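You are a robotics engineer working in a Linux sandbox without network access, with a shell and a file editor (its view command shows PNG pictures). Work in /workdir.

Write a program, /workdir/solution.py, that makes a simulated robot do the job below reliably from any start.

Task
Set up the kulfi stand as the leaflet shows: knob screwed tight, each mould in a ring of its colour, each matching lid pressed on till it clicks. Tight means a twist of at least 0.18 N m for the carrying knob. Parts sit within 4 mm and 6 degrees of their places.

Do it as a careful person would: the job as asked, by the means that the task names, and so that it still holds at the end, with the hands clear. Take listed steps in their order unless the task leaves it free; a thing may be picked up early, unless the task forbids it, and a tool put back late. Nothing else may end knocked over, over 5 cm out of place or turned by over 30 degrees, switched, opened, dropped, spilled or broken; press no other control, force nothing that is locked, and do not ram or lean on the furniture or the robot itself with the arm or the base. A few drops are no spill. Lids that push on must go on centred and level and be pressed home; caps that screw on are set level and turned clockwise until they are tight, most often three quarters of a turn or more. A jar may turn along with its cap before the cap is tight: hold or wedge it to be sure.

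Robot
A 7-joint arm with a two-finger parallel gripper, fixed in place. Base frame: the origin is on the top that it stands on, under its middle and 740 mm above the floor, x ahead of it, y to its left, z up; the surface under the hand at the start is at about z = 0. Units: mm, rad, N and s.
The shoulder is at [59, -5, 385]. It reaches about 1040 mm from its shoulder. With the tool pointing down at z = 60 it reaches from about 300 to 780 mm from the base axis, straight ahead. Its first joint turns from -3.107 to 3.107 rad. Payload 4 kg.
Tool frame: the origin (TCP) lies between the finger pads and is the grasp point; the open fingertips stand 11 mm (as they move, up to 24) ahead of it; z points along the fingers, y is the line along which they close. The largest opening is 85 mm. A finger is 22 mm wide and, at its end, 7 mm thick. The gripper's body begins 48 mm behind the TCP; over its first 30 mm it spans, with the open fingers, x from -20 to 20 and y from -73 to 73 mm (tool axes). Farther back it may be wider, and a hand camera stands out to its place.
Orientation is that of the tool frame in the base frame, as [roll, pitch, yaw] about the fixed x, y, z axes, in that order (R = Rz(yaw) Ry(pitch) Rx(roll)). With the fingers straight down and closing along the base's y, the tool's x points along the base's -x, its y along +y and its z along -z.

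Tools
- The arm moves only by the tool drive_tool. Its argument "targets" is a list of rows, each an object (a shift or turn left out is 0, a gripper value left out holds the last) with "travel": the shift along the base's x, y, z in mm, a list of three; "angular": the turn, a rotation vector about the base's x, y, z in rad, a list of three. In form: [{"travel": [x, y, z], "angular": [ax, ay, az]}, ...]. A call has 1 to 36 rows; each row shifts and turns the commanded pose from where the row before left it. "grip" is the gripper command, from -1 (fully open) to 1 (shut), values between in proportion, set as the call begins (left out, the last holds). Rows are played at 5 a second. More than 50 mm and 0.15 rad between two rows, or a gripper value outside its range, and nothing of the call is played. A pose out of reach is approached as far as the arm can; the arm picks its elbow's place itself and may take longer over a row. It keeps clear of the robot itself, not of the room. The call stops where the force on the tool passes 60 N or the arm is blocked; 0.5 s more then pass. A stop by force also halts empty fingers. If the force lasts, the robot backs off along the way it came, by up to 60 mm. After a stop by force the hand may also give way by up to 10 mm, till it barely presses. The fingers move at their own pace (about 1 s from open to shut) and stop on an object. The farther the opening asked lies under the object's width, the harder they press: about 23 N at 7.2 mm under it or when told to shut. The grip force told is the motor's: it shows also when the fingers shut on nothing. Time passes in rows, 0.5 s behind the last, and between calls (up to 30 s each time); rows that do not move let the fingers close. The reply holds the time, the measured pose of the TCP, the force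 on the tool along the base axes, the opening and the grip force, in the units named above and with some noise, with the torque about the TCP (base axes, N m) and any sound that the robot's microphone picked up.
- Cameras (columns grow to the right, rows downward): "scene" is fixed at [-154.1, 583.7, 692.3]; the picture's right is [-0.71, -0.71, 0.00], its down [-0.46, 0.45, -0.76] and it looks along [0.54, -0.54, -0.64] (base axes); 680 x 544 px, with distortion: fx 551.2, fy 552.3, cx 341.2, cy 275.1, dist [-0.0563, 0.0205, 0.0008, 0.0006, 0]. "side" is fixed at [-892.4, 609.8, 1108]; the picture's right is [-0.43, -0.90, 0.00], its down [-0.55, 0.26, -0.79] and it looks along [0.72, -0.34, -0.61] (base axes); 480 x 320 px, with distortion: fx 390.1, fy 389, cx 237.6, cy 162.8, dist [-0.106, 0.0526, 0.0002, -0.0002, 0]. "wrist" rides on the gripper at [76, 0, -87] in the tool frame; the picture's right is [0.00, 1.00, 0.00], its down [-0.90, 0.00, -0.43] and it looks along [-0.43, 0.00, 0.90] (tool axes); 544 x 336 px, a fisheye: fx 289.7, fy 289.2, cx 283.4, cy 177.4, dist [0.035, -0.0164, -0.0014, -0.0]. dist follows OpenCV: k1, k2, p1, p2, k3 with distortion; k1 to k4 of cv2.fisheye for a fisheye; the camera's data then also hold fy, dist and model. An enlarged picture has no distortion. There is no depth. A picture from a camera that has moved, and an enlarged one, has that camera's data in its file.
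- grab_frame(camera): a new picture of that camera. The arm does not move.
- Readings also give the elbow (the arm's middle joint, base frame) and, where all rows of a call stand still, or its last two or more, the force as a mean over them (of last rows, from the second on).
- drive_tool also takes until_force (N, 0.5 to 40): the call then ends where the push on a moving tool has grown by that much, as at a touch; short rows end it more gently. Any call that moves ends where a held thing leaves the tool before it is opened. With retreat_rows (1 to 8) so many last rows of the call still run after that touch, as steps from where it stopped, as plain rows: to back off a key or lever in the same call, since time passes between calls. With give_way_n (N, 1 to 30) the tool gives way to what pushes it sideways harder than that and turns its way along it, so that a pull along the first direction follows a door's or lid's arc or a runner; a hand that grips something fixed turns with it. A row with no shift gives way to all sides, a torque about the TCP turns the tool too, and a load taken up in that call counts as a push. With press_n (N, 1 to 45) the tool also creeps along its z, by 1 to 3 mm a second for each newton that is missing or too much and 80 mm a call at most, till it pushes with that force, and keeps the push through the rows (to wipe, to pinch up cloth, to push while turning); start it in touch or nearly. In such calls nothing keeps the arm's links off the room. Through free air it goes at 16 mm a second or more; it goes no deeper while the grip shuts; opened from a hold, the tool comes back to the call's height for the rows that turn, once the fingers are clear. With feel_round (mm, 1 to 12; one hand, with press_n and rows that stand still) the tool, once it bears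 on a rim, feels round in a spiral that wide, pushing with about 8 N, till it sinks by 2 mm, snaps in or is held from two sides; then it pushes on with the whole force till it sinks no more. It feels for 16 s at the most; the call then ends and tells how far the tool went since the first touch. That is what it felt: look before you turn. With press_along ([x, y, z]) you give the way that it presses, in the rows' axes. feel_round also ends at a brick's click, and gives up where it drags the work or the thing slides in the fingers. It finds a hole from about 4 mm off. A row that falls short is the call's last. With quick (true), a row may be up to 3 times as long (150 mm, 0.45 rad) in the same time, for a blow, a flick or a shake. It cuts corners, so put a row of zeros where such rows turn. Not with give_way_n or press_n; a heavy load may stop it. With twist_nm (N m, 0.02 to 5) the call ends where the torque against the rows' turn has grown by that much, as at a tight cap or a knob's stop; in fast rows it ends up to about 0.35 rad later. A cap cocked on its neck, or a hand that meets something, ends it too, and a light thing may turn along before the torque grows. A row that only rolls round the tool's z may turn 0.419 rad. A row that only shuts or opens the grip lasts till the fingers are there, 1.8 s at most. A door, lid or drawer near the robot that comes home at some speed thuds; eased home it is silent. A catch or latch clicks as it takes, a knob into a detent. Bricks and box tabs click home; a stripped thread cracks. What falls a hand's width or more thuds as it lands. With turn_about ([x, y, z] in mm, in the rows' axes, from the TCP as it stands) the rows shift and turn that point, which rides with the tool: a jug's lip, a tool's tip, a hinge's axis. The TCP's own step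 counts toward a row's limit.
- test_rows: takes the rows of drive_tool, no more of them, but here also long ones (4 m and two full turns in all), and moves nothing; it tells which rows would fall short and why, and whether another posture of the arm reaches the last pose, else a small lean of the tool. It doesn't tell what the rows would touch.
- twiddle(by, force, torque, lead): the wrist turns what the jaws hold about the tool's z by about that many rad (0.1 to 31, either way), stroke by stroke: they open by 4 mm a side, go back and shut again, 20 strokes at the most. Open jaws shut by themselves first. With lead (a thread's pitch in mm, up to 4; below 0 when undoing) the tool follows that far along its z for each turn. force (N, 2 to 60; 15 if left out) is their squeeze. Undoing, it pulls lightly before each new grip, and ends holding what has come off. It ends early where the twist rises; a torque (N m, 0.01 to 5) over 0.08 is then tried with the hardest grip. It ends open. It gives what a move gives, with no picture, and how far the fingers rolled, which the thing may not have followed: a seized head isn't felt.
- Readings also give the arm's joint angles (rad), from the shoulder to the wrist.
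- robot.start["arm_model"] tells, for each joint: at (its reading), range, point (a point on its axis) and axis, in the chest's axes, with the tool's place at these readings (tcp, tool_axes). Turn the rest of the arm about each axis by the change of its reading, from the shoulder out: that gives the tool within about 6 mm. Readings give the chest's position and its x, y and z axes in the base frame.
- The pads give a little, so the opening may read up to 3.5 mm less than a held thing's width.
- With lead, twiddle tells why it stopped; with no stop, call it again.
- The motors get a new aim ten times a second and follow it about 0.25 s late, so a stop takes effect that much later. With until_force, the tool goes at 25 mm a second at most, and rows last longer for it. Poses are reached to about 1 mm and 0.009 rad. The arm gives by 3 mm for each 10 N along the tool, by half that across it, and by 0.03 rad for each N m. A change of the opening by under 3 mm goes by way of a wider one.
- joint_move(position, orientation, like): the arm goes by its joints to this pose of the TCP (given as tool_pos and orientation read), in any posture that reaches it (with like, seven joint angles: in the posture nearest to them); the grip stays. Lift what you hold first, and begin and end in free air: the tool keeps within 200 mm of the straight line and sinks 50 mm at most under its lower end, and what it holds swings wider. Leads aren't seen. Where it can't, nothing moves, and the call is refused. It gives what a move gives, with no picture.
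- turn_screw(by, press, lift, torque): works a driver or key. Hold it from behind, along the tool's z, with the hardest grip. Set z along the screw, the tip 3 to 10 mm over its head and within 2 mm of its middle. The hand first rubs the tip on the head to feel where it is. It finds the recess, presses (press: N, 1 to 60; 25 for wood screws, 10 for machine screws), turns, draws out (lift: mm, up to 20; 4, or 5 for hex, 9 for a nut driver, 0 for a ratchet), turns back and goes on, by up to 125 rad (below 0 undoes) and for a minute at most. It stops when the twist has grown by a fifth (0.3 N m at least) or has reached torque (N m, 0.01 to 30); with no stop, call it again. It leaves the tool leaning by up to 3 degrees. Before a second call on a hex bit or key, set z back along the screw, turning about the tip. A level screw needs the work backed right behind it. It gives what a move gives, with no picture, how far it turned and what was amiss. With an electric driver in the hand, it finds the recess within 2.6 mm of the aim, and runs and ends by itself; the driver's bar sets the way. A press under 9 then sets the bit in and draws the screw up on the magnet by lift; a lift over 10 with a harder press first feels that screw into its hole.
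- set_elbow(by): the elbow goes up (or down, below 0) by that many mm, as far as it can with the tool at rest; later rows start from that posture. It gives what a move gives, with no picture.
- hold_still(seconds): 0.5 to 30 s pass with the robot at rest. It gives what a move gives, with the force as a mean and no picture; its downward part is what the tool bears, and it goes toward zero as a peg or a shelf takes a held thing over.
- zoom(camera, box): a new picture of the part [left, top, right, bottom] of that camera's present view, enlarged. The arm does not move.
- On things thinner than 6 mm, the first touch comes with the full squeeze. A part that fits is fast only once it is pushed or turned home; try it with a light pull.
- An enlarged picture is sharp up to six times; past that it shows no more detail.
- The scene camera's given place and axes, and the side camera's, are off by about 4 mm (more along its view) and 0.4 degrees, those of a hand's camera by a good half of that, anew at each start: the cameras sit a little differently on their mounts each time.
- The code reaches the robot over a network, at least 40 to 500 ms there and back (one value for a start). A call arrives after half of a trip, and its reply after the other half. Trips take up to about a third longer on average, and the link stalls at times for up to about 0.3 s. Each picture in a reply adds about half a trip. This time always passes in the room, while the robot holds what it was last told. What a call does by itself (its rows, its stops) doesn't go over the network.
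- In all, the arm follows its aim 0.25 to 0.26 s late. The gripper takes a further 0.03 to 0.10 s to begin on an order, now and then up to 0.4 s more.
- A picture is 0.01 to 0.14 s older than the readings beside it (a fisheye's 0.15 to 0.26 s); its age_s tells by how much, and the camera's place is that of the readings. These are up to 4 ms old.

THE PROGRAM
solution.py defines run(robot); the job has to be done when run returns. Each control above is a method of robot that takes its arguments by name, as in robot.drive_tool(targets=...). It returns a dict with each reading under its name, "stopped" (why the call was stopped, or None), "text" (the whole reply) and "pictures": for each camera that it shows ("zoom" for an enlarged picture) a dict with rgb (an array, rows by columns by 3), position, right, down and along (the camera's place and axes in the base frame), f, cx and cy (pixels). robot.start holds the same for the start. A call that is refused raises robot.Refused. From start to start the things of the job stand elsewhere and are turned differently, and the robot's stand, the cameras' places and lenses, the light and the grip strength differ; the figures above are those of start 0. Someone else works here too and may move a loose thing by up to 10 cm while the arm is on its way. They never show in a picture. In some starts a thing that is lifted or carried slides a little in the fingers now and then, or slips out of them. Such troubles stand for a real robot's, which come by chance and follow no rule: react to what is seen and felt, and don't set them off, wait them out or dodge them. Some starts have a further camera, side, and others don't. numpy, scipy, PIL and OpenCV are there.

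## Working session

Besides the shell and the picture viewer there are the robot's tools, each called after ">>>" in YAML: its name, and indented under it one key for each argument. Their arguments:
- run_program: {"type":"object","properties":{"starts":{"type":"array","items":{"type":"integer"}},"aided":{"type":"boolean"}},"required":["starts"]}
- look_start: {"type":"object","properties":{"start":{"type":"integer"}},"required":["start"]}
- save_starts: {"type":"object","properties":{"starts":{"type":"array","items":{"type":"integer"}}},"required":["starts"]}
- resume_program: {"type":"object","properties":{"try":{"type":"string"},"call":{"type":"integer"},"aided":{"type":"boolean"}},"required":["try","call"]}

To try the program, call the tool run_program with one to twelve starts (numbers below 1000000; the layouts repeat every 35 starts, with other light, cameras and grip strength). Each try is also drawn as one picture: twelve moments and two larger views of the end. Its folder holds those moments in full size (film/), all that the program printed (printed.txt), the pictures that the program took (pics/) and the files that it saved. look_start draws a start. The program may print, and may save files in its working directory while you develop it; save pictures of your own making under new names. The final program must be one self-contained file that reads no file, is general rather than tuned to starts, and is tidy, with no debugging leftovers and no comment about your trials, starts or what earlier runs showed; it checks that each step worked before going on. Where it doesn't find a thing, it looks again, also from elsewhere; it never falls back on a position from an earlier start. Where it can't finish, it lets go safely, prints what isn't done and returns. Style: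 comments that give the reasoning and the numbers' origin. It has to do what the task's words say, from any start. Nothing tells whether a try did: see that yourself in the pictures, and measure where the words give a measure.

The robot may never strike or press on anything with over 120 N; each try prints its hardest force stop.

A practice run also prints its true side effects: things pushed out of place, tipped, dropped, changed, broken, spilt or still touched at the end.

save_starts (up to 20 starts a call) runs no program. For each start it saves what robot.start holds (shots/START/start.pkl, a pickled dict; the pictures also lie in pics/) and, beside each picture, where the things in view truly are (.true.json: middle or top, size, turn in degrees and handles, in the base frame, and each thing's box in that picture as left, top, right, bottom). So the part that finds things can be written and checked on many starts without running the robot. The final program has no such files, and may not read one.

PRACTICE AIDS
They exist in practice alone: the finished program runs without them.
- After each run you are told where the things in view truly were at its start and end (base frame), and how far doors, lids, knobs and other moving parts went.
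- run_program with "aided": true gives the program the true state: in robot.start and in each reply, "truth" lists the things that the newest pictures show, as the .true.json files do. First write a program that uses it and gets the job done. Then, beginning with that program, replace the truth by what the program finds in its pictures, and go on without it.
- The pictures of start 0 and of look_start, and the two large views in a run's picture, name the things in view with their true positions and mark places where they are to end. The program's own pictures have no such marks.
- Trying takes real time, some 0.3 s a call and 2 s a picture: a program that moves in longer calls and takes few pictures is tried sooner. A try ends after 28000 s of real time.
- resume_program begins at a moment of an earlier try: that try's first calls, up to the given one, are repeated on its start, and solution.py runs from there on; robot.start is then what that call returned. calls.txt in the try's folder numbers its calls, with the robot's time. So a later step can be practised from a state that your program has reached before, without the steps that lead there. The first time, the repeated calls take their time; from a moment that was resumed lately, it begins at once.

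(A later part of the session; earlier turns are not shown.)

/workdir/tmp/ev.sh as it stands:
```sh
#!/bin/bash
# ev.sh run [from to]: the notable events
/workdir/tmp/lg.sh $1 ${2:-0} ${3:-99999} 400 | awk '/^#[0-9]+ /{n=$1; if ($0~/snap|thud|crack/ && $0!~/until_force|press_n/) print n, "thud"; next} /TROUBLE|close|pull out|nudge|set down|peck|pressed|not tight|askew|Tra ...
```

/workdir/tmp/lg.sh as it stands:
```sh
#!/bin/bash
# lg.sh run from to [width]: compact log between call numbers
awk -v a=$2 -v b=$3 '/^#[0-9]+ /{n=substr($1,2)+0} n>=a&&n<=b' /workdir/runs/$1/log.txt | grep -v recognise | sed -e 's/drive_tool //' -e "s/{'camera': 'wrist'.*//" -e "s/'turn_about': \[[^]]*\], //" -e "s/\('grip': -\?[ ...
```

>>> run_program:
  starts: [100,115,116,117,118,120,123,124,125,126,127,128]
  aided: true

```text
start 100: the program ran to its end; ended at 638 s after 349 calls; force stops 0; side effects: none; picture: runs/045_start100/film.png
truly, at the start (base frame, mm): kulfi stand middle [503.0, -82.0, 44.0], turned -44.0 degrees; spacer tube middle [352.0, -150.0, 18.0], turned 5.0 degrees; ring rack middle [314.0, 81.0, 15.0], turned -18.0 degrees; kulfi mould middle [569.0, -221.0, 40.0], turned -38.0 degrees; kulfi mould middle [663.0, -307.0, 40.0], turned 140.0 degrees; kulfi mould middle [584.0, 91.0, 40.0], turned -53.0 degrees; kulfi mould middle [498.0, -391.0, 40.0], turned 16.0 degrees; kulfi mould middle [844.0, -170.0, 40.0], turned 156.0 degrees; kulfi mould middle [669.0, -41.0, 40.0], turned -25.0 degrees; carrying knob middle [462.0, 192.0, 29.0], turned -23.0 degrees; mould lid middle [728.0, -225.0, 7.0], turned 154.0 degrees; mould lid middle [418.0, -312.0, 7.0], turned -29.0 degrees; mould lid middle [756.0, -113.0, 7.0], turned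 -101.0 degrees; mould lid middle [383.0, -237.0, 7.0], turned 160.0 degrees; mould lid middle [670.0, -164.0, 7.0], turned 168.0 degrees; mould lid middle [787.0, -271.0, 7.0], turned 114.0 degrees
truly, at the end (base frame, mm): kulfi stand middle [503.0, -82.0, 44.0], turned -44.0 degrees; spacer tube middle [502.0, -82.0, 25.0], turned 7.0 degrees; ring rack middle [502.0, -82.0, 58.0], turned -44.0 degrees; kulfi mould middle [458.0, -38.0, 47.0], turned -35.0 degrees; kulfi mould middle [562.0, -65.0, 47.0], turned 76.0 degrees; kulfi mould middle [518.0, -21.0, 47.0], turned -95.0 degrees; kulfi mould middle [547.0, -125.0, 47.0], turned -24.0 degrees; kulfi mould middle [443.0, -99.0, 47.0], turned 177.0 degrees; kulfi mould middle [488.0, -143.0, 47.0], turned -24.0 degrees; carrying knob middle [503.0, -82.0, 101.0], turned -36.0 degrees; mould lid middle [458.0, -38.0, 84.0], turned 159.0 degrees; mould lid middle [443.0, -99.0, 84.0], turned -77.0 degrees; mould lid middle [488.0, -143.0, 84.0], turned -73.0 degrees; mould lid middle [547.0, -125.0, 84.0], turned -171.0 degrees; mould lid middle [562.0, -65.0, 84.0], turned 169.0 degrees; mould lid middle [518.0, -21.0, 84.0], turned 72.0 degrees
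the stand is set up #349

start 115: the program ran to its end; ended at 741 s after 348 calls; force stops 0; side effects: none; picture: runs/045_start115/film.png
truly, at the start (base frame, mm): kulfi stand middle [217.0, 184.0, 44.0], turned -1.0 degrees; spacer tube middle [374.0, 323.0, 18.0], turned -38.0 degrees; ring rack middle [-9.0, 262.0, 15.0], turned 0.0 degrees; kulfi mould middle [541.0, 164.0, 40.0], turned -156.0 degrees; kulfi mould middle [366.0, 196.0, 40.0], turned -155.0 degrees; kulfi mould middle [470.0, 441.0, 40.0], turned 179.0 degrees; kulfi mould middle [406.0, 396.0, 40.0], turned 57.0 degrees; kulfi mould middle [537.0, 496.0, 40.0], turned 101.0 degrees; kulfi mould middle [467.0, 221.0, 40.0], turned -60.0 degrees; carrying knob middle [22.0, 383.0, 29.0], turned 174.0 degrees; mould lid middle [489.0, 322.0, 7.0], turned 87.0 degrees; mould lid middle [241.0, 356.0, 7.0], turned 98.0 degrees; mould lid middle [378.0, 117.0, 7.0], turned 22.0 degrees; mould lid middle [490.0, -50.0, 7.0], turned 115.0 degrees; mould lid middle [302.0, 51.0, 7.0], turned -174.0 degrees; mould lid middle [465.0, 73.0, 7.0], turned -4.0 degrees
truly, at the end (base frame, mm): kulfi stand middle [217.0, 184.0, 44.0], turned -1.0 degrees; spacer tube middle [216.0, 183.0, 25.0], turned -56.0 degrees; ring rack middle [216.0, 184.0, 58.0], turned -1.0 degrees; kulfi mould middle [154.0, 185.0, 47.0], turned 53.0 degrees; kulfi mould middle [249.0, 238.0, 47.0], turned 134.0 degrees; kulfi mould middle [246.0, 130.0, 47.0], turned -126.0 degrees; kulfi mould middle [277.0, 182.0, 47.0], turned 55.0 degrees; kulfi mould middle [183.0, 132.0, 47.0], turned -9.0 degrees; kulfi mould middle [186.0, 237.0, 47.0], turned -4.0 degrees; carrying knob middle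 [216.0, 184.0, 101.0], turned 155.0 degrees; mould lid middle [277.0, 182.0, 84.0], turned -53.0 degrees; mould lid middle [183.0, 132.0, 84.0], turned 15.0 degrees; mould lid middle [186.0, 237.0, 84.0], turned 87.0 degrees; mould lid middle [154.0, 185.0, 84.0], turned 72.0 degrees; mould lid middle [249.0, 238.0, 84.0], turned 127.0 degrees; mould lid middle [246.0, 130.0, 84.0], turned 43.0 degrees
the stand is set up #348

start 116: the program ran to its end; ended at 788 s after 381 calls; force stops 0; side effects: none; picture: runs/045_start116/film.png
truly, at the start (base frame, mm): kulfi stand middle [443.0, -78.0, 44.0], turned -47.0 degrees; spacer tube middle [624.0, -107.0, 18.0], turned 83.0 degrees; ring rack middle [286.0, 105.0, 15.0], turned -40.0 degrees; kulfi mould middle [822.0, -126.0, 40.0], turned 79.0 degrees; kulfi mould middle [606.0, -186.0, 40.0], turned -138.0 degrees; kulfi mould middle [792.0, -37.0, 40.0], turned 0.0 degrees; kulfi mould middle [712.0, -296.0, 40.0], turned -34.0 degrees; kulfi mould middle [869.0, -62.0, 40.0], turned -169.0 degrees; kulfi mould middle [690.0, -40.0, 40.0], turned -119.0 degrees; carrying knob middle [533.0, 10.0, 29.0], turned 25.0 degrees; mould lid middle [518.0, -244.0, 7.0], turned -23.0 degrees; mould lid middle [709.0, -194.0, 7.0], turned -139.0 degrees; mould lid middle [425.0, -323.0, 7.0], turned 145.0 degrees; mould lid middle [725.0, -114.0, 7.0], turned -143.0 degrees; mould lid middle [799.0, -212.0, 7.0], turned -95.0 degrees; mould lid middle [507.0, -390.0, 7.0], turned -69.0 degrees
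truly, at the end (base frame, mm): kulfi stand middle [444.0, -77.0, 44.0], turned -48.0 degrees; spacer tube middle [443.0, -77.0, 25.0], turned 81.0 degrees; ring rack middle [443.0, -77.0, 58.0], turned -48.0 degrees; kulfi mould middle [403.0, -30.0, 47.0], turned 9.0 degrees; kulfi mould middle [384.0, -90.0, 47.0], turned 166.0 degrees; kulfi mould middle [425.0, -135.0, 47.0], turned -48.0 degrees; kulfi mould middle [484.0, -123.0, 47.0], turned -160.0 degrees; kulfi mould middle [504.0, -64.0, 47.0], turned 179.0 degrees; kulfi mould middle [463.0, -18.0, 47.0], turned -118.0 degrees; carrying knob middle [443.0, -77.0, 101.0], turned 11.0 degrees; mould lid middle [403.0, -30.0, 84.0], turned -15.0 degrees; mould lid middle [504.0, -64.0, 84.0], turned -116.0 degrees; mould lid middle [425.0, -135.0, 84.0], turned 144.0 degrees; mould lid middle [484.0, -123.0, 84.0], turned 114.0 degrees; mould lid middle [384.0, -90.0, 84.0], turned 40.0 degrees; mould lid middle [463.0, -18.0, 84.0], turned 15.0 degrees
the stand is set up #381

start 117: the program ran to its end; ended at 727 s after 401 calls; force stops 0; side effects: none; picture: runs/045_start117/film.png
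truly, at the start (base frame, mm): kulfi stand middle [465.0, 295.0, 44.0], turned 0.0 degrees; spacer tube middle [482.0, 418.0, 18.0], turned -56.0 degrees; ring rack middle [239.0, 261.0, 15.0], turned 32.0 degrees; kulfi mould middle [477.0, 476.0, 40.0], turned -158.0 degrees; kulfi mould middle [604.0, 346.0, 40.0], turned -15.0 degrees; kulfi mould middle [678.0, 576.0, 40.0], turned 93.0 degrees; kulfi mould middle [718.0, 310.0, 40.0], turned -85.0 degrees; kulfi mould middle [776.0, 385.0, 40.0], turned 135.0 degrees; kulfi mould middle [622.0, 454.0, 40.0], turned -115.0 degrees; carrying knob middle [202.0, 407.0, 29.0], turned -15.0 degrees; mould lid middle [442.0, 120.0, 7.0], turned -155.0 degrees; mould lid middle [792.0, 281.0, 7.0], turned -161.0 degrees; mould lid middle [569.0, 61.0, 7.0], turned 146.0 degrees; mould lid middle [742.0, 130.0, 7.0], turned -68.0 degrees; mould lid middle [620.0, 191.0, 7.0], turned -14.0 degrees; mould lid middle [647.0, 269.0, 7.0], turned 24.0 degrees
truly, at the end (base frame, mm): kulfi stand middle [460.0, 291.0, 44.0], turned -10.0 degrees; spacer tube middle [460.0, 292.0, 25.0], turned -72.0 degrees; ring rack middle [460.0, 291.0, 58.0], turned 51.0 degrees; kulfi mould middle [420.0, 244.0, 47.0], turned -180.0 degrees; kulfi mould middle [439.0, 350.0, 47.0], turned -12.0 degrees; kulfi mould middle [399.0, 302.0, 47.0], turned 24.0 degrees; kulfi mould middle [500.0, 338.0, 47.0], turned -65.0 degrees; kulfi mould middle [481.0, 233.0, 47.0], turned -164.0 degrees; kulfi mould middle [520.0, 281.0, 47.0], turned -64.0 degrees; carrying knob middle [459.0, 292.0, 101.0], turned -37.0 degrees; mould lid middle [500.0, 338.0, 84.0], turned 149.0 degrees; mould lid middle [439.0, 350.0, 84.0], turned 138.0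 degrees; mould lid middle [520.0, 281.0, 84.0], turned 156.0 degrees; mould lid middle [420.0, 244.0, 84.0], turned -135.0 degrees; mould lid middle [481.0, 233.0, 84.0], turned -19.0 degrees; mould lid middle [399.0, 302.0, 84.0], turned 64.0 degrees
the stand is set up #401

start 118: the program ran to its end; ended at 701 s after 368 calls; force stops 0; side effects: none; picture: runs/045_start118/film.png
truly, at the start (base frame, mm): kulfi stand middle [345.0, -69.0, 44.0], turned -35.0 degrees; spacer tube middle [154.0, -141.0, 18.0], turned 170.0 degrees; ring rack middle [248.0, 175.0, 15.0], turned 16.0 degrees; kulfi mould middle [810.0, -43.0, 40.0], turned 114.0 degrees; kulfi mould middle [374.0, -453.0, 40.0], turned 165.0 degrees; kulfi mould middle [450.0, 94.0, 40.0], turned 140.0 degrees; kulfi mould middle [204.0, -252.0, 40.0], turned -36.0 degrees; kulfi mould middle [571.0, -58.0, 40.0], turned -112.0 degrees; kulfi mould middle [617.0, -112.0, 40.0], turned -28.0 degrees; carrying knob middle [537.0, -163.0, 29.0], turned -158.0 degrees; mould lid middle [717.0, -51.0, 7.0], turned -40.0 degrees; mould lid middle [539.0, -256.0, 7.0], turned -78.0 degrees; mould lid middle [644.0, -212.0, 7.0], turned 169.0 degrees; mould lid middle [469.0, -377.0, 7.0], turned -59.0 degrees; mould lid middle [418.0, -204.0, 7.0], turned -36.0 degrees; mould lid middle [316.0, -290.0, 7.0], turned -112.0 degrees
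truly, at the end (base frame, mm): kulfi stand middle [345.0, -69.0, 44.0], turned -35.0 degrees; spacer tube middle [345.0, -69.0, 25.0], turned 167.0 degrees; ring rack middle [344.0, -69.0, 58.0], turned 25.0 degrees; kulfi mould middle [401.0, -43.0, 47.0], turned 42.0 degrees; kulfi mould middle [340.0, -130.0, 47.0], turned -108.0 degrees; kulfi mould middle [396.0, -103.0, 47.0], turned 163.0 degrees; kulfi mould middle [289.0, -96.0, 47.0], turned -50.0 degrees; kulfi mould middle [351.0, -6.0, 47.0], turned -115.0 degrees; kulfi mould middle [294.0, -33.0, 47.0], turned -94.0 degrees; carrying knob middle [345.0, -69.0, 101.0], turned -174.0 degrees; mould lid middle [401.0, -43.0, 84.0], turned -21.0 degrees; mould lid middle [340.0, -130.0, 84.0], turned -105.0 degrees; mould lid middle [294.0, -33.0, 84.0], turned -66.0 degrees; mould lid middle [289.0, -95.0, 84.0], turned -54.0 degrees; mould lid middle [351.0, -6.0, 84.0], turned -38.0 degrees; mould lid middle [396.0, -103.0, 84.0], turned -81.0 degrees
the black knob is not where it was #64
the stand is set up #368

start 120: the program ran to its end; ended at 925 s after 467 calls; force stops 0; side effects: none; picture: runs/045_start120/film.png
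truly, at the start (base frame, mm): kulfi stand middle [363.0, 302.0, 44.0], turned 2.0 degrees; spacer tube middle [521.0, 536.0, 18.0], turned -82.0 degrees; ring rack middle [120.0, 287.0, 15.0], turned 9.0 degrees; kulfi mould middle [601.0, 72.0, 40.0], turned -9.0 degrees; kulfi mould middle [656.0, 374.0, 40.0], turned 11.0 degrees; kulfi mould middle [629.0, 511.0, 40.0], turned 47.0 degrees; kulfi mould middle [487.0, 464.0, 40.0], turned -39.0 degrees; kulfi mould middle [651.0, 582.0, 40.0], turned 116.0 degrees; kulfi mould middle [521.0, 589.0, 40.0], turned 79.0 degrees; carrying knob middle [398.0, 446.0, 29.0], turned 70.0 degrees; mould lid middle [264.0, 172.0, 7.0], turned 176.0 degrees; mould lid middle [588.0, 269.0, 7.0], turned -124.0 degrees; mould lid middle [682.0, 147.0, 7.0], turned 166.0 degrees; mould lid middle [506.0, 63.0, 7.0], turned 115.0 degrees; mould lid middle [511.0, 319.0, 7.0], turned -22.0 degrees; mould lid middle [518.0, 167.0, 7.0], turned 102.0 degrees
truly, at the end (base frame, mm): kulfi stand middle [360.0, 299.0, 44.0], turned 2.0 degrees; spacer tube middle [359.0, 299.0, 25.0], turned -85.0 degrees; ring rack middle [360.0, 299.0, 58.0], turned 2.0 degrees; kulfi mould middle [422.0, 300.0, 47.0], turned 53.0 degrees; kulfi mould middle [389.0, 354.0, 47.0], turned 12.0 degrees; kulfi mould middle [392.0, 246.0, 47.0], turned 50.0 degrees; kulfi mould middle [298.0, 296.0, 47.0], turned -4.0 degrees; kulfi mould middle [330.0, 244.0, 47.0], turned 160.0 degrees; kulfi mould middle [328.0, 351.0, 47.0], turned -147.0 degrees; carrying knob middle [360.0, 299.0, 101.0], turned 54.0 degrees; mould lid middle [422.0, 300.0, 84.0], turned -169.0 degrees; mould lid middle [389.0, 354.0, 84.0], turned 152.0 degrees; mould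 lid middle [328.0, 351.0, 84.0], turned 86.0 degrees; mould lid middle [298.0, 296.0, 84.0], turned 82.0 degrees; mould lid middle [330.0, 244.0, 84.0], turned 29.0 degrees; mould lid middle [392.0, 246.0, 84.0], turned -166.0 degrees
the pink mould is not between the fingers #251
the pink mould is not to be made out in the hand #263
stopped in row 13: the held thing left the tool; the commanded pose is now the measured one #296
the pink mould was dropped #297
stopped in row 3: the held thing left the tool; the commanded pose is now the measured one #448
the stand is set up #467

start 123: the program ran to its end; ended at 842 s after 409 calls; force stops 0; side effects: none; picture: runs/045_start123/film.png
truly, at the start (base frame, mm): kulfi stand middle [396.0, 21.0, 44.0], turned -45.0 degrees; spacer tube middle [624.0, 46.0, 18.0], turned -35.0 degrees; ring rack middle [248.0, 190.0, 15.0], turned -39.0 degrees; kulfi mould middle [442.0, -343.0, 40.0], turned -140.0 degrees; kulfi mould middle [436.0, -129.0, 40.0], turned -49.0 degrees; kulfi mould middle [817.0, -60.0, 40.0], turned 89.0 degrees; kulfi mould middle [628.0, -118.0, 40.0], turned 10.0 degrees; kulfi mould middle [733.0, 42.0, 40.0], turned 52.0 degrees; kulfi mould middle [732.0, -143.0, 40.0], turned 100.0 degrees; carrying knob middle [309.0, 304.0, 29.0], turned -118.0 degrees; mould lid middle [321.0, -209.0, 7.0], turned -88.0 degrees; mould lid middle [262.0, -95.0, 7.0], turned -63.0 degrees; mould lid middle [350.0, -117.0, 7.0], turned -160.0 degrees; mould lid middle [455.0, -228.0, 7.0], turned -58.0 degrees; mould lid middle [556.0, -57.0, 7.0], turned 95.0 degrees; mould lid middle [725.0, -51.0, 7.0], turned -46.0 degrees
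truly, at the end (base frame, mm): kulfi stand middle [395.0, 21.0, 44.0], turned -44.0 degrees; spacer tube middle [395.0, 21.0, 25.0], turned -36.0 degrees; ring rack middle [395.0, 21.0, 58.0], turned -45.0 degrees; kulfi mould middle [350.0, 66.0, 47.0], turned -122.0 degrees; kulfi mould middle [454.0, 39.0, 47.0], turned -114.0 degrees; kulfi mould middle [410.0, 81.0, 47.0], turned 24.0 degrees; kulfi mould middle [439.0, -22.0, 47.0], turned 62.0 degrees; kulfi mould middle [336.0, 5.0, 47.0], turned -26.0 degrees; kulfi mould middle [381.0, -38.0, 47.0], turned -135.0 degrees; carrying knob middle [395.0, 21.0, 101.0], turned -140.0 degrees; mould lid middle [350.0, 66.0, 84.0], turned -120.0 degrees; mould lid middle [454.0, 39.0, 84.0], turned -62.0 degrees; mould lid middle [381.0, -38.0, 84.0], turned -160.0 degrees; mould lid middle [439.0, -22.0, 84.0], turned -31.0 degrees; mould lid middle [336.0, 5.0, 84.0], turned 95.0 degrees; mould lid middle [410.0, 81.0, 84.0], turned -57.0 degrees
the stand is set up #409

start 124: the program ran to its end; ended at 773 s after 402 calls; force stops 0; side effects: none; picture: runs/045_start124/film.png
truly, at the start (base frame, mm): kulfi stand middle [470.0, -64.0, 44.0], turned -45.0 degrees; ring rack middle [316.0, 122.0, 15.0], turned -17.0 degrees; kulfi mould middle [755.0, -95.0, 40.0], turned 119.0 degrees; kulfi mould middle [645.0, -129.0, 40.0], turned 4.0 degrees; kulfi mould middle [704.0, -286.0, 40.0], turned 50.0 degrees; kulfi mould middle [817.0, -149.0, 40.0], turned 72.0 degrees; kulfi mould middle [678.0, -25.0, 40.0], turned -117.0 degrees; kulfi mould middle [510.0, 79.0, 40.0], turned 126.0 degrees; carrying knob middle [581.0, 43.0, 29.0], turned 150.0 degrees; mould lid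 middle [527.0, -219.0, 7.0], turned -6.0 degrees; mould lid middle [583.0, -287.0, 7.0], turned -31.0 degrees; mould lid middle [705.0, -196.0, 7.0], turned -126.0 degrees; mould lid middle [401.0, -369.0, 7.0], turned 92.0 degrees; mould lid middle [412.0, -182.0, 7.0], turned -135.0 degrees; mould lid middle [759.0, 31.0, 7.0], turned -82.0 degrees
truly, at the end (base frame, mm): kulfi stand middle [470.0, -65.0, 44.0], turned -45.0 degrees; spacer tube middle [469.0, -64.0, 25.0], turned 13.0 degrees; ring rack middle [470.0, -64.0, 58.0], turned 14.0 degrees; kulfi mould middle [409.0, -79.0, 47.0], turned -117.0 degrees; kulfi mould middle [486.0, -5.0, 47.0], turned 2.0 degrees; kulfi mould middle [427.0, -20.0, 47.0], turned 63.0 degrees; kulfi mould middle [529.0, -48.0, 47.0], turned -36.0 degrees; kulfi mould middle [453.0, -123.0, 47.0], turned -162.0 degrees; kulfi mould middle [513.0, -107.0, 47.0], turned 163.0 degrees; carrying knob middle [470.0, -64.0, 101.0], turned 131.0 degrees; mould lid middle [409.0, -79.0, 84.0], turned -16.0 degrees; mould lid middle [453.0, -123.0, 84.0], turned -5.0 degrees; mould lid middle [513.0, -107.0, 84.0], turned -70.0 degrees; mould lid middle [529.0, -48.0, 84.0], turned 118.0 degrees; mould lid middle [486.0, -5.0, 84.0], turned -132.0 degrees; mould lid middle [427.0, -20.0, 84.0], turned -50.0 degrees
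the white spacer did not go home #61
the stand is set up #402

start 125: the program ran to its end; ended at 741 s after 392 calls; force stops 0; side effects: none; picture: runs/045_start125/film.png
truly, at the start (base frame, mm): kulfi stand middle [492.0, -86.0, 44.0], turned -135.0 degrees; spacer tube middle [749.0, -176.0, 18.0], turned 73.0 degrees; ring rack middle [376.0, 139.0, 15.0], turned -7.0 degrees; kulfi mould middle [664.0, -226.0, 40.0], turned -15.0 degrees; kulfi mould middle [387.0, -228.0, 40.0], turned 148.0 degrees; kulfi mould middle [727.0, -56.0, 40.0], turned 66.0 degrees; kulfi mould middle [645.0, -20.0, 40.0], turned -44.0 degrees; kulfi mould middle [764.0, 11.0, 40.0], turned 82.0 degrees; kulfi mould middle [870.0, -48.0, 40.0], turned -123.0 degrees; carrying knob middle [581.0, 77.0, 29.0], turned 155.0 degrees; mould lid middle [549.0, -213.0, 7.0], turned -56.0 degrees; mould lid middle [443.0, -312.0, 7.0], turned -118.0 degrees; mould lid middle [680.0, -361.0, 7.0], turned -4.0 degrees; mould lid middle [616.0, -408.0, 7.0], turned 162.0 degrees; mould lid middle [779.0, -240.0, 7.0], turned 135.0 degrees; mould lid middle [634.0, -139.0, 7.0], turned -86.0 degrees
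truly, at the end (base frame, mm): kulfi stand middle [493.0, -87.0, 44.0], turned -136.0 degrees; spacer tube middle [492.0, -86.0, 25.0], turned 73.0 degrees; ring rack middle [493.0, -86.0, 58.0], turned -16.0 degrees; kulfi mould middle [552.0, -104.0, 47.0], turned -75.0 degrees; kulfi mould middle [449.0, -129.0, 47.0], turned 126.0 degrees; kulfi mould middle [478.0, -27.0, 47.0], turned 127.0 degrees; kulfi mould middle [434.0, -68.0, 47.0], turned -14.0 degrees; kulfi mould middle [539.0, -43.0, 47.0], turned 24.0 degrees; kulfi mould middle [509.0, -147.0, 47.0], turned -43.0 degrees; carrying knob middle [493.0, -86.0, 101.0], turned 138.0 degrees; mould lid middle [434.0, -68.0, 84.0], turned -21.0 degrees; mould lid middle [539.0, -43.0, 84.0], turned 180.0 degrees; mould lid middle [478.0, -27.0, 84.0], turned -67.0 degrees; mould lid middle [552.0, -104.0, 84.0], turned 73.0 degrees; mould lid middle [449.0, -129.0, 84.0], turned 165.0 degrees; mould lid middle [509.0, -147.0, 84.0], turned -80.0 degrees
the white spacer is not between the fingers #35
the stand is set up #392

start 126: the program ran to its end; ended at 772 s after 392 calls; force stops 0; side effects: none; picture: runs/045_start126/film.png
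truly, at the start (base frame, mm): kulfi stand middle [514.0, -73.0, 44.0], turned -56.0 degrees; spacer tube middle [700.0, 13.0, 18.0], turned -118.0 degrees; ring rack middle [318.0, 115.0, 15.0], turned 168.0 degrees; kulfi mould middle [838.0, -48.0, 40.0], turned 133.0 degrees; kulfi mould middle [738.0, -171.0, 40.0], turned -117.0 degrees; kulfi mould middle [661.0, -124.0, 40.0], turned 29.0 degrees; kulfi mould middle [468.0, -231.0, 40.0], turned 134.0 degrees; kulfi mould middle [827.0, -215.0, 40.0], turned -21.0 degrees; kulfi mould middle [636.0, 47.0, 40.0], turned 86.0 degrees; carrying knob middle [675.0, -34.0, 29.0], turned 85.0 degrees; mould lid middle [754.0, -91.0, 7.0], turned -48.0 degrees; mould lid middle [912.0, -67.0, 7.0], turned 43.0 degrees; mould lid middle [587.0, -452.0, 7.0], turned -127.0 degrees; mould lid middle [437.0, -299.0, 7.0], turned 122.0 degrees; mould lid middle [605.0, -199.0, 7.0], turned -29.0 degrees; mould lid middle [657.0, -306.0, 7.0], turned -78.0 degrees
truly, at the end (base frame, mm): kulfi stand middle [513.0, -71.0, 44.0], turned -55.0 degrees; spacer tube middle [514.0, -71.0, 25.0], turned -120.0 degrees; ring rack middle [513.0, -71.0, 58.0], turned -176.0 degrees; kulfi mould middle [451.0, -76.0, 47.0], turned 138.0 degrees; kulfi mould middle [486.0, -126.0, 47.0], turned -165.0 degrees; kulfi mould middle [478.0, -19.0, 47.0], turned 30.0 degrees; kulfi mould middle [576.0, -66.0, 47.0], turned 65.0 degrees; kulfi mould middle [541.0, -15.0, 47.0], turned -90.0 degrees; kulfi mould middle [548.0, -122.0, 47.0], turned 142.0 degrees; carrying knob middle [513.0, -71.0, 101.0], turned 70.0 degrees; mould lid middle [576.0, -66.0, 84.0], turned 49.0 degrees; mould lid middle [486.0, -126.0, 84.0],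 turned 39.0 degrees; mould lid middle [478.0, -19.0, 84.0], turned -104.0 degrees; mould lid middle [451.0, -76.0, 84.0], turned 89.0 degrees; mould lid middle [541.0, -15.0, 84.0], turned -26.0 degrees; mould lid middle [548.0, -122.0, 84.0], turned -110.0 degrees
the rack is not between the fingers #64
the stand is set up #392

start 127: the program ran to its end; ended at 793 s after 396 calls; force stops 0; side effects: none; picture: runs/045_start127/film.png
truly, at the start (base frame, mm): kulfi stand middle [502.0, -85.0, 44.0], turned -45.0 degrees; spacer tube middle [846.0, -151.0, 18.0], turned 24.0 degrees; ring rack middle [368.0, 121.0, 15.0], turned 74.0 degrees; kulfi mould middle [644.0, -174.0, 40.0], turned 115.0 degrees; kulfi mould middle [709.0, -115.0, 40.0], turned -37.0 degrees; kulfi mould middle [586.0, 64.0, 40.0], turned 37.0 degrees; kulfi mould middle [790.0, -95.0, 40.0], turned -166.0 degrees; kulfi mould middle [918.0, -125.0, 40.0], turned -83.0 degrees; kulfi mould middle [668.0, 1.0, 40.0], turned -145.0 degrees; carrying knob middle [667.0, -271.0, 29.0], turned 17.0 degrees; mould lid middle [825.0, -220.0, 7.0], turned -126.0 degrees; mould lid middle [392.0, -219.0, 7.0], turned 15.0 degrees; mould lid middle [494.0, -394.0, 7.0], turned -48.0 degrees; mould lid middle [585.0, -248.0, 7.0], turned -134.0 degrees; mould lid middle [551.0, -313.0, 7.0], turned -17.0 degrees; mould lid middle [687.0, -349.0, 7.0], turned 131.0 degrees
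truly, at the end (base frame, mm): kulfi stand middle [503.0, -84.0, 44.0], turned -45.0 degrees; spacer tube middle [503.0, -84.0, 25.0], turned 23.0 degrees; ring rack middle [503.0, -84.0, 58.0], turned 75.0 degrees; kulfi mould middle [518.0, -23.0, 47.0], turned 114.0 degrees; kulfi mould middle [546.0, -128.0, 47.0], turned -95.0 degrees; kulfi mould middle [443.0, -99.0, 47.0], turned -15.0 degrees; kulfi mould middle [486.0, -144.0, 47.0], turned -141.0 degrees; kulfi mould middle [458.0, -39.0, 47.0], turned -149.0 degrees; kulfi mould middle [563.0, -69.0, 47.0], turned 167.0 degrees; carrying knob middle [503.0, -84.0, 101.0], turned 0.0 degrees; mould lid middle [518.0, -23.0, 84.0], turned -120.0 degrees; mould lid middle [458.0, -39.0, 84.0], turned 13.0 degrees; mould lid middle [443.0, -99.0, 84.0], turned 175.0 degrees; mould lid middle [486.0, -144.0, 84.0], turned -134.0 degrees; mould lid middle [546.0, -128.0, 84.0], turned -127.0 degrees; mould lid middle [563.0, -69.0, 84.0], turned 100.0 degrees
the rack is not between the fingers #50
the rack is not where it was #55
the pink lid did not go home #342
the pink lid did not go home #349
the stand is set up #396

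start 128: the program ran to its end; ended at 744 s after 380 calls; force stops 0; side effects: none; picture: runs/045_start128/film.png
truly, at the start (base frame, mm): kulfi stand middle [296.0, -244.0, 44.0], turned -55.0 degrees; spacer tube middle [767.0, -25.0, 18.0], turned -116.0 degrees; ring rack middle [298.0, 87.0, 15.0], turned -13.0 degrees; kulfi mould middle [676.0, -250.0, 40.0], turned -109.0 degrees; kulfi mould middle [725.0, -171.0, 40.0], turned 95.0 degrees; kulfi mould middle [399.0, -76.0, 40.0], turned -127.0 degrees; kulfi mould middle [674.0, -65.0, 40.0], turned 99.0 degrees; kulfi mould middle [551.0, -149.0, 40.0], turned -154.0 degrees; kulfi mould middle [508.0, -60.0, 40.0], turned 101.0 degrees; carrying knob middle [448.0, -174.0, 29.0], turned -17.0 degrees; mould lid middle [433.0, -507.0, 7.0], turned -146.0 degrees; mould lid middle [474.0, -278.0, 7.0], turned -120.0 degrees; mould lid middle [418.0, -374.0, 7.0], turned -123.0 degrees; mould lid middle [512.0, -406.0, 7.0], turned -49.0 degrees; mould lid middle [463.0, 19.0, 7.0], turned 158.0 degrees; mould lid middle [577.0, -223.0, 7.0], turned 53.0 degrees
truly, at the end (base frame, mm): kulfi stand middle [295.0, -247.0, 44.0], turned -58.0 degrees; spacer tube middle [295.0, -247.0, 25.0], turned -118.0 degrees; ring rack middle [294.0, -247.0, 58.0], turned 2.0 degrees; kulfi mould middle [233.0, -249.0, 47.0], turned -106.0 degrees; kulfi mould middle [265.0, -302.0, 47.0], turned 84.0 degrees; kulfi mould middle [327.0, -299.0, 47.0], turned -104.0 degrees; kulfi mould middle [356.0, -244.0, 47.0], turned 87.0 degrees; kulfi mould middle [324.0, -193.0, 47.0], turned -151.0 degrees; kulfi mould middle [261.0, -193.0, 47.0], turned -16.0 degrees; carrying knob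 middle [295.0, -247.0, 101.0], turned -37.0 degrees; mould lid middle [233.0, -249.0, 84.0], turned -132.0 degrees; mould lid middle [265.0, -302.0, 84.0], turned -119.0 degrees; mould lid middle [261.0, -193.0, 84.0], turned -61.0 degrees; mould lid middle [356.0, -244.0, 84.0], turned -84.0 degrees; mould lid middle [324.0, -193.0, 84.0], turned 171.0 degrees; mould lid middle [327.0, -299.0, 84.0], turned 164.0 degrees
the rack is not between the fingers #51
the stand is set up #380
```

```bash
cd /workdir/tmp; for s in 120 124 127; do echo == $s; ./ev.sh 045_start$s | head -20 | cut -c1-150; done; echo; ./lg.sh 045_start120 244 252 190; ./lg.sh 045_start120 440 452 190
```

```text
== 120
#245 pick pink mould [521.01 589. 0. ] merit -12. [520. 586. 84. 3. 0. -0. ]
#251 ! the pink mould is not between the fingers
#253 pick pink mould [520.13 588. 0. ] merit -13. [520. 586. 84. 0. 0. 0. ]
#263 ! the pink mould is not to be made out in the hand
#266 ! the pink mould is not to be made out in the hand
#269 ! the pink mould is not to be made out in the hand
#270 set down pink mould -0.0 6 [508. 414. 0. ] 27. [508. 412. 92. 2. -0. 0. ]
#287 close [515.94 423. 40. ] ([515. , 423.89, 39.59]), [-0., -0., 1.]), 0.72, ([-0.1, -1.1, -0.4], {centre: [516.0, 425.0, 40.0], tilt: 0, 
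#296 ! stopped in row 13: the held thing left the tool
#310 close [480.8 430. 40. ] ([480. , 431.55, 39.66]), [0., 0., 1.]), 0.81, ([-0.2, -0.5, -0.3], {centre: [481.0, 432.0, 40.0], tilt: 0, 
#447 pressed -1.0331761004102873 snap
#448 ! stopped in row 3: the held thing left the tool
#462 close [327.44 349. 83. ] ([328.17, 350.08, 83.63]), [ 0.01, -0. , 1. ]), 0.84, ([0.2, -0.9, -0.4], {centre: [328.0, 351.0, 84.0], tilt: 0, 
#465 pressed -0.23317610041029013 
== 124
#42 close [553.92 -45. 91. ] ([533.28, -42.88, 13.28]), [-0.66, 0.75, -0.01]), 0.26, None)
#48 close [789.92 96. 18. ] ([790.19, 98. , 17.92]), [0.01, 0. , 1. ]), 0.80, None)
#48 pick white spacer [790.2 98. 0. ] merit -42. [789. 91. 40. -0. -0. 0.45]
#61 ! the white spacer did not go home
== 127
#50 ! the rack is not between the fingers
#55 ! the rack is not where it was
#69 close [331.22 65. 15. ] ([330.93, 65.27, 14.56]), [-0., 0., 1.]), 0.76, ([0.9, 0.3, -0.4, -0.2], {centre: [330.0, 65.0, 15.0], tilt: 0, 
#255 pick yellow mould [ 919.41 -124. 0. ] merit -3. [ 915. -124. 83. -0. 0. 0. ]
#342 ! the pink lid did not go home
#349 ! the pink lid did not go home

#244 {n: 5, d: [0.0, 0.0, 70.1]} t 470.9 [330.3, 238.6, 163.4] F [-0.5, -0.6, 0.0] Mz 0.02 w 47.9  
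#245 zoom 
   stand [359.79 298.     0.  ] 1.6 0.66 truth [-0.2, -1.0, -0.5, -0.4]
   fitted yellow mould [-0.03 -0.01  0.35] [-0. -0.  1.] 0.84 err [0.1, -0.7, 0.3]
   done yellow mould clicked False truth ([0.1, -0.7, 0.3], {centre: [330.0, 244.0, 47.0], yaw: 160.0, tilt: 0, foot_top_z: [7.0, 87.0]})
pick pink mould [521.01 589.17   0.  ] merit -12.6 [520.69 586.93  84.3    3.     0.    -0.3 ]
#246 {grip: -0.36, n: 1, } t 473.4 [330.2, 238.7, 163.2] F [-0.4, -0.1, 0.4] Mz 0.02 w 58.1  
#247 {n: 17, d: [190.5, 348.2, -23.9]} t 477.6 [522.6, 588.9, 137.3] F [-0.1, 1.3, -0.3] Mz 0.0 w 58.1  
#248 grab_frame 
   seen pink mould [520.13 588.34   0.  ] shift 1.2 err [-0.9, -0.7, 0.0]
#249 {until_force: 6, n: 4, d: [-2.8, -2.8, -29.8]} t 480.2 [520.0, 585.3, 107.0] F [0.4, -0.5, 0.5] Mz 0.0 w 58.1  
#250 {until_force: 6, n: 1, d: [-0.2, 0.8, -22.7]} t 481.8 [518.5, 586.0, 84.5] F [0.6, -0.3, -0.3] Mz 0.0 w 58.1  
#251 {grip: 1.0, n: 1, } t 483.5 [518.6, 585.9, 85.1] F [-0.4, 0.0, 0.7] Mz 0.02 w 43.3  
TROUBLE the pink mould is not between the fingers
#252 {grip: -0.20, n: 1, } t 484.6 [518.4, 585.7, 83.8] F [0.1, 0.5, 0.0] Mz -0.03 w 52.1  
#440 {until_force: 4, n: 1, d: [0.0, 0.0, -18.6]} t 862.6 [329.4, 353.6, 105.1] F [-0.4, -0.4, 0.8] Mz 0.02 w 45.5 stopped in row 1: the force on the tool changed by as much as was asked; th
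#441 {until_force: 15, n: 1, d: [0.0, 0.0, -8.0]} t 863.7 [329.3, 354.2, 97.8] F [-0.1, -1.4, 1.7] Mz 0.0 w 45.5  
   inserted -4.6 
#442 {grip: -0.19, n: 1, } t 864.8 [329.1, 354.0, 97.6] F [0.6, 0.8, -0.1] Mz -0.03 w 51.3  
#443 {n: 5, d: [0.0, 0.0, 67.4]} t 866.4 [329.2, 354.1, 164.1] F [0.2, -0.1, 0.0] Mz 0.02 w 51.3  
#444 zoom 
   stand [359.74 298.13   0.  ] 1.7 0.60 truth [-0.3, -0.9, -0.5, -0.3]
   fitted pink lid [-0.18 -0.14  1.68] [0. 0. 1.] 0.90 err [0.9, -0.3, 0.2]
   done pink lid clicked False truth ([0.9, -0.3, 0.2], {centre: [327.0, 350.0, 85.0], yaw: 86.0, tilt: 0, foot_top_z: [78.0, 91.0]})
#445 {grip: 0.24, n: 1, } t 868.5 [329.1, 354.1, 163.9] F [1.0, 0.6, -0.2] Mz 0.01 w 32.4  
#446 {n: 7, d: [-1.0, -4.3, -38.4]} t 871.0 [328.5, 350.0, 126.5] F [-0.8, 0.2, -0.8] Mz -0.03 w 32.4  
#447 {until_force: 25, n: 1, d: [0.0, 0.0, -24.0]} t 873.1 [329.1, 351.6, 112.5] F [-1.0, -0.4, 17.1] Mz 0.0 w 29.6  {heard: snap}
   pressed -1.0331761004102873 snap
#448 {n: 5, d: [0.0, 0.0, 63.0]} t 874.2 [328.7, 349.8, 130.2] F [0.5, 0.1, 0.9] Mz 0.03 w 32.4 stopped in row 3: the held thing left the tool 
TROUBLE stopped in row 3: the held thing left the tool
#449 {until_force: 10, n: 2, d: [0.0, 0.0, 49.8]} t 876.9 [329.7, 346.9, 178.0] F [0.5, 0.3, 0.2] Mz -0.05 w 31.8  
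#450 {grip: -1.0, n: 1, } t 878.6 [329.7, 346.8, 177.6] F [0.1, 1.1, -0.3] Mz 0.02 w 84.8  
#451 {n: 16, d: [-1.6, 3.0, 82.4]} t 882.5 [326.1, 351.7, 259.8] F [-0.2, 0.1, 0.1] Mz -0.01 w 84.8  
#452 grab_frame 
```

```bash
cd /workdir/tmp && ./lg.sh 045_start125 28 35 170;  ./lg.sh 045_start128 44 51 170; echo; ./lg.sh 045_start124 50 61 170; echo;  ./lg.sh 045_start127 335 356 170
```

```text
#28 zoom 
   calibrate? [-0.15  0.34  0.   -1.41 -1.58  3.75] [-0.66 -0.06 -0.07] 0.9909420289855072
   calibrate? [-0.13  0.34  0.   -1.16 -1.59  3.7 ] [-0.68 -0.88 -0.34] 0.7019927536231884
   calibrate? [-0.14  0.33 -0.   -1.25 -1.56  3.7 ] [-0.58 -0.58 -0.33] 0.7019927536231884
calibrate [ 0.    0.    0.   -1.41 -1.58  3.75] [-0.66 -0.06 -0.07] 0.9909420289855072 [1.0, 0.4, -0.5, -0.0]
found 19 15 [(-45, 799, 9999), (-45, 848, 280), (44, 755, 9999), (44, 821, 280), (134, 50, 280)]
   errors [(stand, [1.0, 0.4]), (white spacer, [0.3, -0.3]), (rack, [0.6, 0.8]), (black knob, [1.5, 1.2]), (pink mould, [1.2, -0.1]), (pink mould, [2.2, -0.3]), (yellow m
pick white spacer [ 749.3  -176.28    0.  ] merit 23.4 [ 749.3  -176.28   42.13    1.71    0.      0.  ]
#29 {grip: 0.01, n: 1, } t 54.7 [493.4, -86.5, 169.6] F [-0.9, -0.1, -0.1] Mz -0.02 w 42.3  
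#30 {n: 9, d: [255.9, -89.8, -44.6]} t 57.5 [749.7, -179.5, 124.3] F [-0.6, 1.0, 0.1] Mz 0.02 w 42.3  
#31 grab_frame 
   seen pink lid [ 634.8  -138.49    0.  ] shift 1.3 err [0.8, 0.5, -0.5]
   seen white spacer [ 749.39 -174.64    0.  ] shift 1.6 err [0.4, 1.4, 0.0]
   seen yellow lid [ 779.65 -239.34    0.  ] shift 2.1 err [0.7, 0.7, -0.5]
#32 {until_force: 6, n: 5, d: [-0.3, 4.9, -57.9]} t 61.8 [750.2, -172.0, 68.2] F [-0.9, 0.0, 0.1] Mz 0.04 w 42.3  
#33 {n: 1, d: [-0.6, -1.9, -1.3]} t 62.9 [749.8, -173.7, 66.7] F [-0.2, -0.6, -0.2] Mz -0.02 w 42.3  
#34 {until_force: 6, n: 1, d: [-0.4, -0.9, -24.6]} t 64.7 [748.1, -175.1, 41.2] F [0.5, -0.8, 0.0] Mz 0.02 w 42.3  
#35 {grip: 1.0, n: 1, } t 66.2 [748.4, -174.9, 41.6] F [-0.2, -0.2, 0.5] Mz 0.01 w 0.2  
TROUBLE the white spacer is not between the fingers
#44 {n: 6, d: [0.0, 0.0, 112.8]} t 91.2 [294.5, -244.3, 162.7] F [0.1, -0.4, 0.0] Mz -0.02 w 31.7  
#45 zoom 
   stand [ 295.21 -242.95    0.  ] 5.0 0.95 truth [-0.8, 1.0, -0.5, -0.0]
   fitted white spacer [-0.01 -0.23 -0.67] [0. 0. 1.] 0.91 err [-0.7, 0.9, -0.7]
   done white spacer clicked False truth ([-0.7, 0.9, -0.7], {centre: [296.0, -244.0, 25.0], yaw: -115.0, tilt: 0, foot_top_z: [7.0, 43.0]})
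pick rack [297.92  87.73   0.  ] merit 24.1 [297.92  87.73  35.01   0.09   0.     0.  ]
#46 {grip: -0.03, n: 1, } t 93.1 [294.4, -244.2, 162.5] F [0.7, 0.0, 0.3] Mz -0.02 w 43.4  
#47 {n: 13, d: [3.5, 331.9, -37.5]} t 96.6 [297.7, 88.3, 122.8] F [0.2, 0.0, 0.0] Mz 0.0 w 43.4  
#48 grab_frame 
   seen rack [298.34  88.17   0.  ] shift 0.6 err [0.3, 1.2, 0.0, 0.3]
#49 {until_force: 6, n: 5, d: [0.6, -0.1, -68.7]} t 101.3 [298.1, 87.9, 55.1] F [-0.8, -0.6, 0.9] Mz 0.02 w 43.4  
#50 {until_force: 6, n: 1, d: [0.2, 0.3, -20.1]} t 103.0 [297.8, 88.0, 35.6] F [-0.9, -0.5, -0.1] Mz 0.01 w 43.4  
#51 {grip: 1.0, n: 1, } t 104.6 [297.9, 88.0, 35.5] F [-0.5, -0.9, 0.4] Mz -0.01 w 0.0  
TROUBLE the rack is not between the fingers

#50 {n: 36, d: [84.8, 5.0, -115.2]} t 119.3 [788.6, 89.6, 126.2] F [-0.7, 0.0, 0.5] Mz -0.01 w 41.7  
#51 grab_frame 
   seen pink lid [759.33  30.67   0.  ] shift 0.6 err [0.3, -0.3, -0.5]
   seen white spacer [791.15  98.03   0.  ] shift 0.9 err [0.1, 0.0, 0.0]
#52 {until_force: 6, n: 5, d: [1.6, 1.6, -59.8]} t 123.3 [789.1, 91.3, 66.3] F [0.2, 0.0, -0.3] Mz 0.0 w 41.7  
#53 {until_force: 6, n: 2, d: [1.1, -0.1, -25.9]} t 125.0 [790.6, 92.2, 40.0] F [-0.1, 0.5, -0.7] Mz 0.01 w 41.7  
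#54 {grip: 1.0, n: 1, } t 126.7 [790.7, 92.0, 40.8] F [0.7, -0.8, 2.9] Mz 0.0 w 23.1  
#55 {n: 3, d: [0.0, 0.0, 18.0]} t 127.9 [790.8, 92.4, 57.7] F [-0.4, -0.4, 0.7] Mz -0.03 w 23.1  
place white spacer [469.96 -63.48   7.  ] merit 14.1 [473.59 -64.27  48.67  -0.68  -0.24   0.  ]
#56 {n: 19, d: [-317.2, -156.7, 88.0]} t 134.4 [472.6, -64.1, 145.9] F [0.7, 0.3, -0.6] Mz -0.01 w 23.1  
#57 zoom 
   held white spacer moved [-3.18 -0.78  3.61] axis [-0.04  0.03  0.01] 0.76 err [-4.0, 1.6, -4.5]
   stand [470.13 -63.83   0.  ] 15.2 0.94 truth [0.1, 0.2, -0.5, 0.2]
#58 {until_force: 6, n: 4, d: [5.3, -4.8, -11.8]} t 137.2 [478.2, -67.7, 134.3] F [-0.1, -0.6, -0.1] Mz 0.0 w 23.1  
#59 {n: 1, d: [-0.2, -0.8, -0.2]} t 138.1 [478.2, -68.7, 134.3] F [0.2, -0.1, -0.4] Mz -0.02 w 23.1  
#60 {until_force: 4, n: 4, d: [0.0, 0.0, -89.2]} t 139.5 [478.4, -69.0, 125.3] F [-0.9, 0.3, 0.9] Mz -0.02 w 23.1 stopped in row 1: the force on the tool changed by as mu
   feel at 74.2
#61 {press_n: 10, feel_round: 4, press_along: [0, 0, -1], n: 3, } t 142.5 [477.4, -69.1, 111.3] F [-1.0, 0.7, 0.8] Mz -0.01 w 23.1 stopped in row 3: it sank and bears aga
   inserted 60.4 
TROUBLE the white spacer did not go home

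#335 {until_force: 6, n: 1, d: [-0.4, 0.2, -15.2]} t 635.9 [494.7, -393.4, 24.0] F [-0.3, -0.9, 0.4] Mz -0.01 w 63.8  
#336 {grip: 1.0, n: 1, } t 637.7 [494.7, -393.7, 24.3] F [0.0, 0.2, -0.2] Mz 0.01 w 45.7  
#337 {n: 3, d: [0.0, 0.0, 18.0]} t 639.0 [494.5, -394.1, 42.1] F [0.1, 0.3, -0.2] Mz 0.01 w 45.7  
place pink lid [563.41 -68.33  77.  ] merit 16.0 [562.89 -68.73 101.3    0.65   0.     0.  ]
#338 {n: 13, d: [48.5, 310.2, 128.2]} t 642.5 [543.5, -83.1, 170.5] F [-0.4, -0.3, 0.2] Mz 0.0 w 45.7  
#339 zoom 
   held pink lid moved [-0.51  0.31 -0.02] axis [-0.  0.  0.] 0.96 err [0.8, -0.3, -0.3]
   stand [503.35 -83.84   0.  ] 14.6 0.66 truth [0.4, 0.2, -0.5, -0.4]
   fitted pink mould [ 0.53 -0.16 -0.  ] [ 0.02 -0.02  1.  ] 0.56 err [1.5, -0.1, -0.0]
#340 {until_force: 6, n: 7, d: [21.4, 13.4, -56.2]} t 648.0 [565.1, -69.7, 114.5] F [1.0, 0.1, -0.2] Mz 0.0 w 45.7  
#341 {until_force: 4, n: 1, d: [0.0, 0.0, -19.2]} t 649.1 [564.8, -70.0, 111.0] F [0.3, 0.9, 0.6] Mz 0.05 w 45.7 stopped in row 1: the force on the tool changed by as muc
   feel at 9.7
#342 {press_n: 10, feel_round: 4, press_along: [0, 0, -1], n: 3, } t 666.4 [565.5, -69.5, 109.1] F [0.3, 1.3, 6.8] Mz -0.02 w 45.9  {the tool went since the first touch: 
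   inserted 7.8 
TROUBLE the pink lid did not go home
#343 {until_force: 10, n: 3, d: [0.0, 0.0, 70.9]} t 669.9 [563.6, -69.5, 175.8] F [0.7, 1.5, 0.3] Mz 0.0 w 45.9  
place pink lid [565.08 -69.95  77.  ] merit 14.0 [565.36 -70.09 101.28  -2.1   -0.     0.  ]
#344 {n: 24, d: [14.4, 21.0, -5.5]} t 675.5 [579.0, -49.4, 169.7] F [-0.7, 0.0, 0.4] Mz 0.03 w 45.9  
#345 zoom 
   held pink lid moved [-1.77 -0.83 -0.02] axis [0.03 0.01 0.  ] 0.94 err [1.2, 0.7, -1.1]
   stand [503.27 -84.11   0.  ] 14.9 0.61 truth [0.3, -0.1, -0.5, -0.1]
   fitted pink mould [-0.01 -0.4  -0.  ] [ 0.01 -0.03  1.  ] 0.62 err [1.0, -0.7, -0.0]
#346 {until_force: 6, n: 7, d: [-15.6, -21.9, -55.4]} t 681.0 [562.6, -70.4, 114.5] F [0.1, 0.2, -0.4] Mz 0.01 w 45.9  
#347 {n: 1, d: [0.6, -0.6, -0.1]} t 681.9 [563.4, -71.3, 114.7] F [0.6, 0.7, -1.5] Mz 0.01 w 45.9  
#348 {until_force: 4, n: 1, d: [0.0, 0.0, -19.4]} t 683.1 [563.6, -71.1, 110.6] F [-0.6, -0.4, 0.9] Mz 0.05 w 45.9 stopped in row 1: the force on the tool changed by as m
   feel at 9.3
#349 {press_n: 10, feel_round: 4, press_along: [0, 0, -1], n: 3, } t 700.4 [560.5, -75.7, 107.2] F [0.1, 0.4, 9.1] Mz 0.0 w 45.7  {the tool went since the first touch: [-
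   inserted 5.9 
TROUBLE the pink lid did not go home
#350 {until_force: 10, n: 3, d: [0.0, 0.0, 72.8]} t 704.0 [559.0, -75.3, 176.2] F [0.4, 0.4, 0.3] Mz 0.0 w 45.7  
place pink lid [ 443.36 -100.07   77.  ] merit 12.5 [ 442.32 -100.37  101.3    -2.35    0.03    0.  ]
#351 {n: 8, d: [-99.1, -7.3, -5.9]} t 706.5 [459.6, -82.9, 169.6] F [0.1, 1.4, -0.1] Mz 0.02 w 45.7  
#352 zoom 
   held pink lid moved [ 0.61  0.08 -3.79] axis [ 0.05 -0.    0.  ] 1.00 err [-0.0, -0.1, 0.6]
   stand [503.46 -83.76   0.  ] 14.7 0.61 truth [0.5, 0.2, -0.5, -0.3]
   fitted pink mould [-0.19  0.25  0.  ] [0.01 0.   1.  ] 0.83 err [0.7, -0.3, 0.0]
#353 {until_force: 6, n: 6, d: [-15.5, -15.6, -59.1]} t 712.0 [443.7, -98.7, 109.9] F [0.4, 0.7, -0.1] Mz 0.02 w 45.7  
#354 {n: 1, d: [0.3, 0.2, 0.4]} t 712.9 [443.8, -98.6, 110.0] F [-0.1, -0.2, 0.6] Mz -0.03 w 45.7  
#355 {until_force: 4, n: 1, d: [0.0, 0.0, -18.5]} t 714.1 [444.4, -98.3, 106.9] F [0.7, 0.1, -0.1] Mz -0.02 w 45.7 stopped in row 1: the force on the tool changed by as m
   feel at 9.4
#356 {press_n: 10, feel_round: 4, press_along: [0, 0, -1], n: 3, } t 716.3 [445.1, -99.0, 98.4] F [-0.7, 0.1, 1.0] Mz 0.01 w 45.7 stopped in row 3: it sank and bears agai
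   inserted 0.9 snap
```

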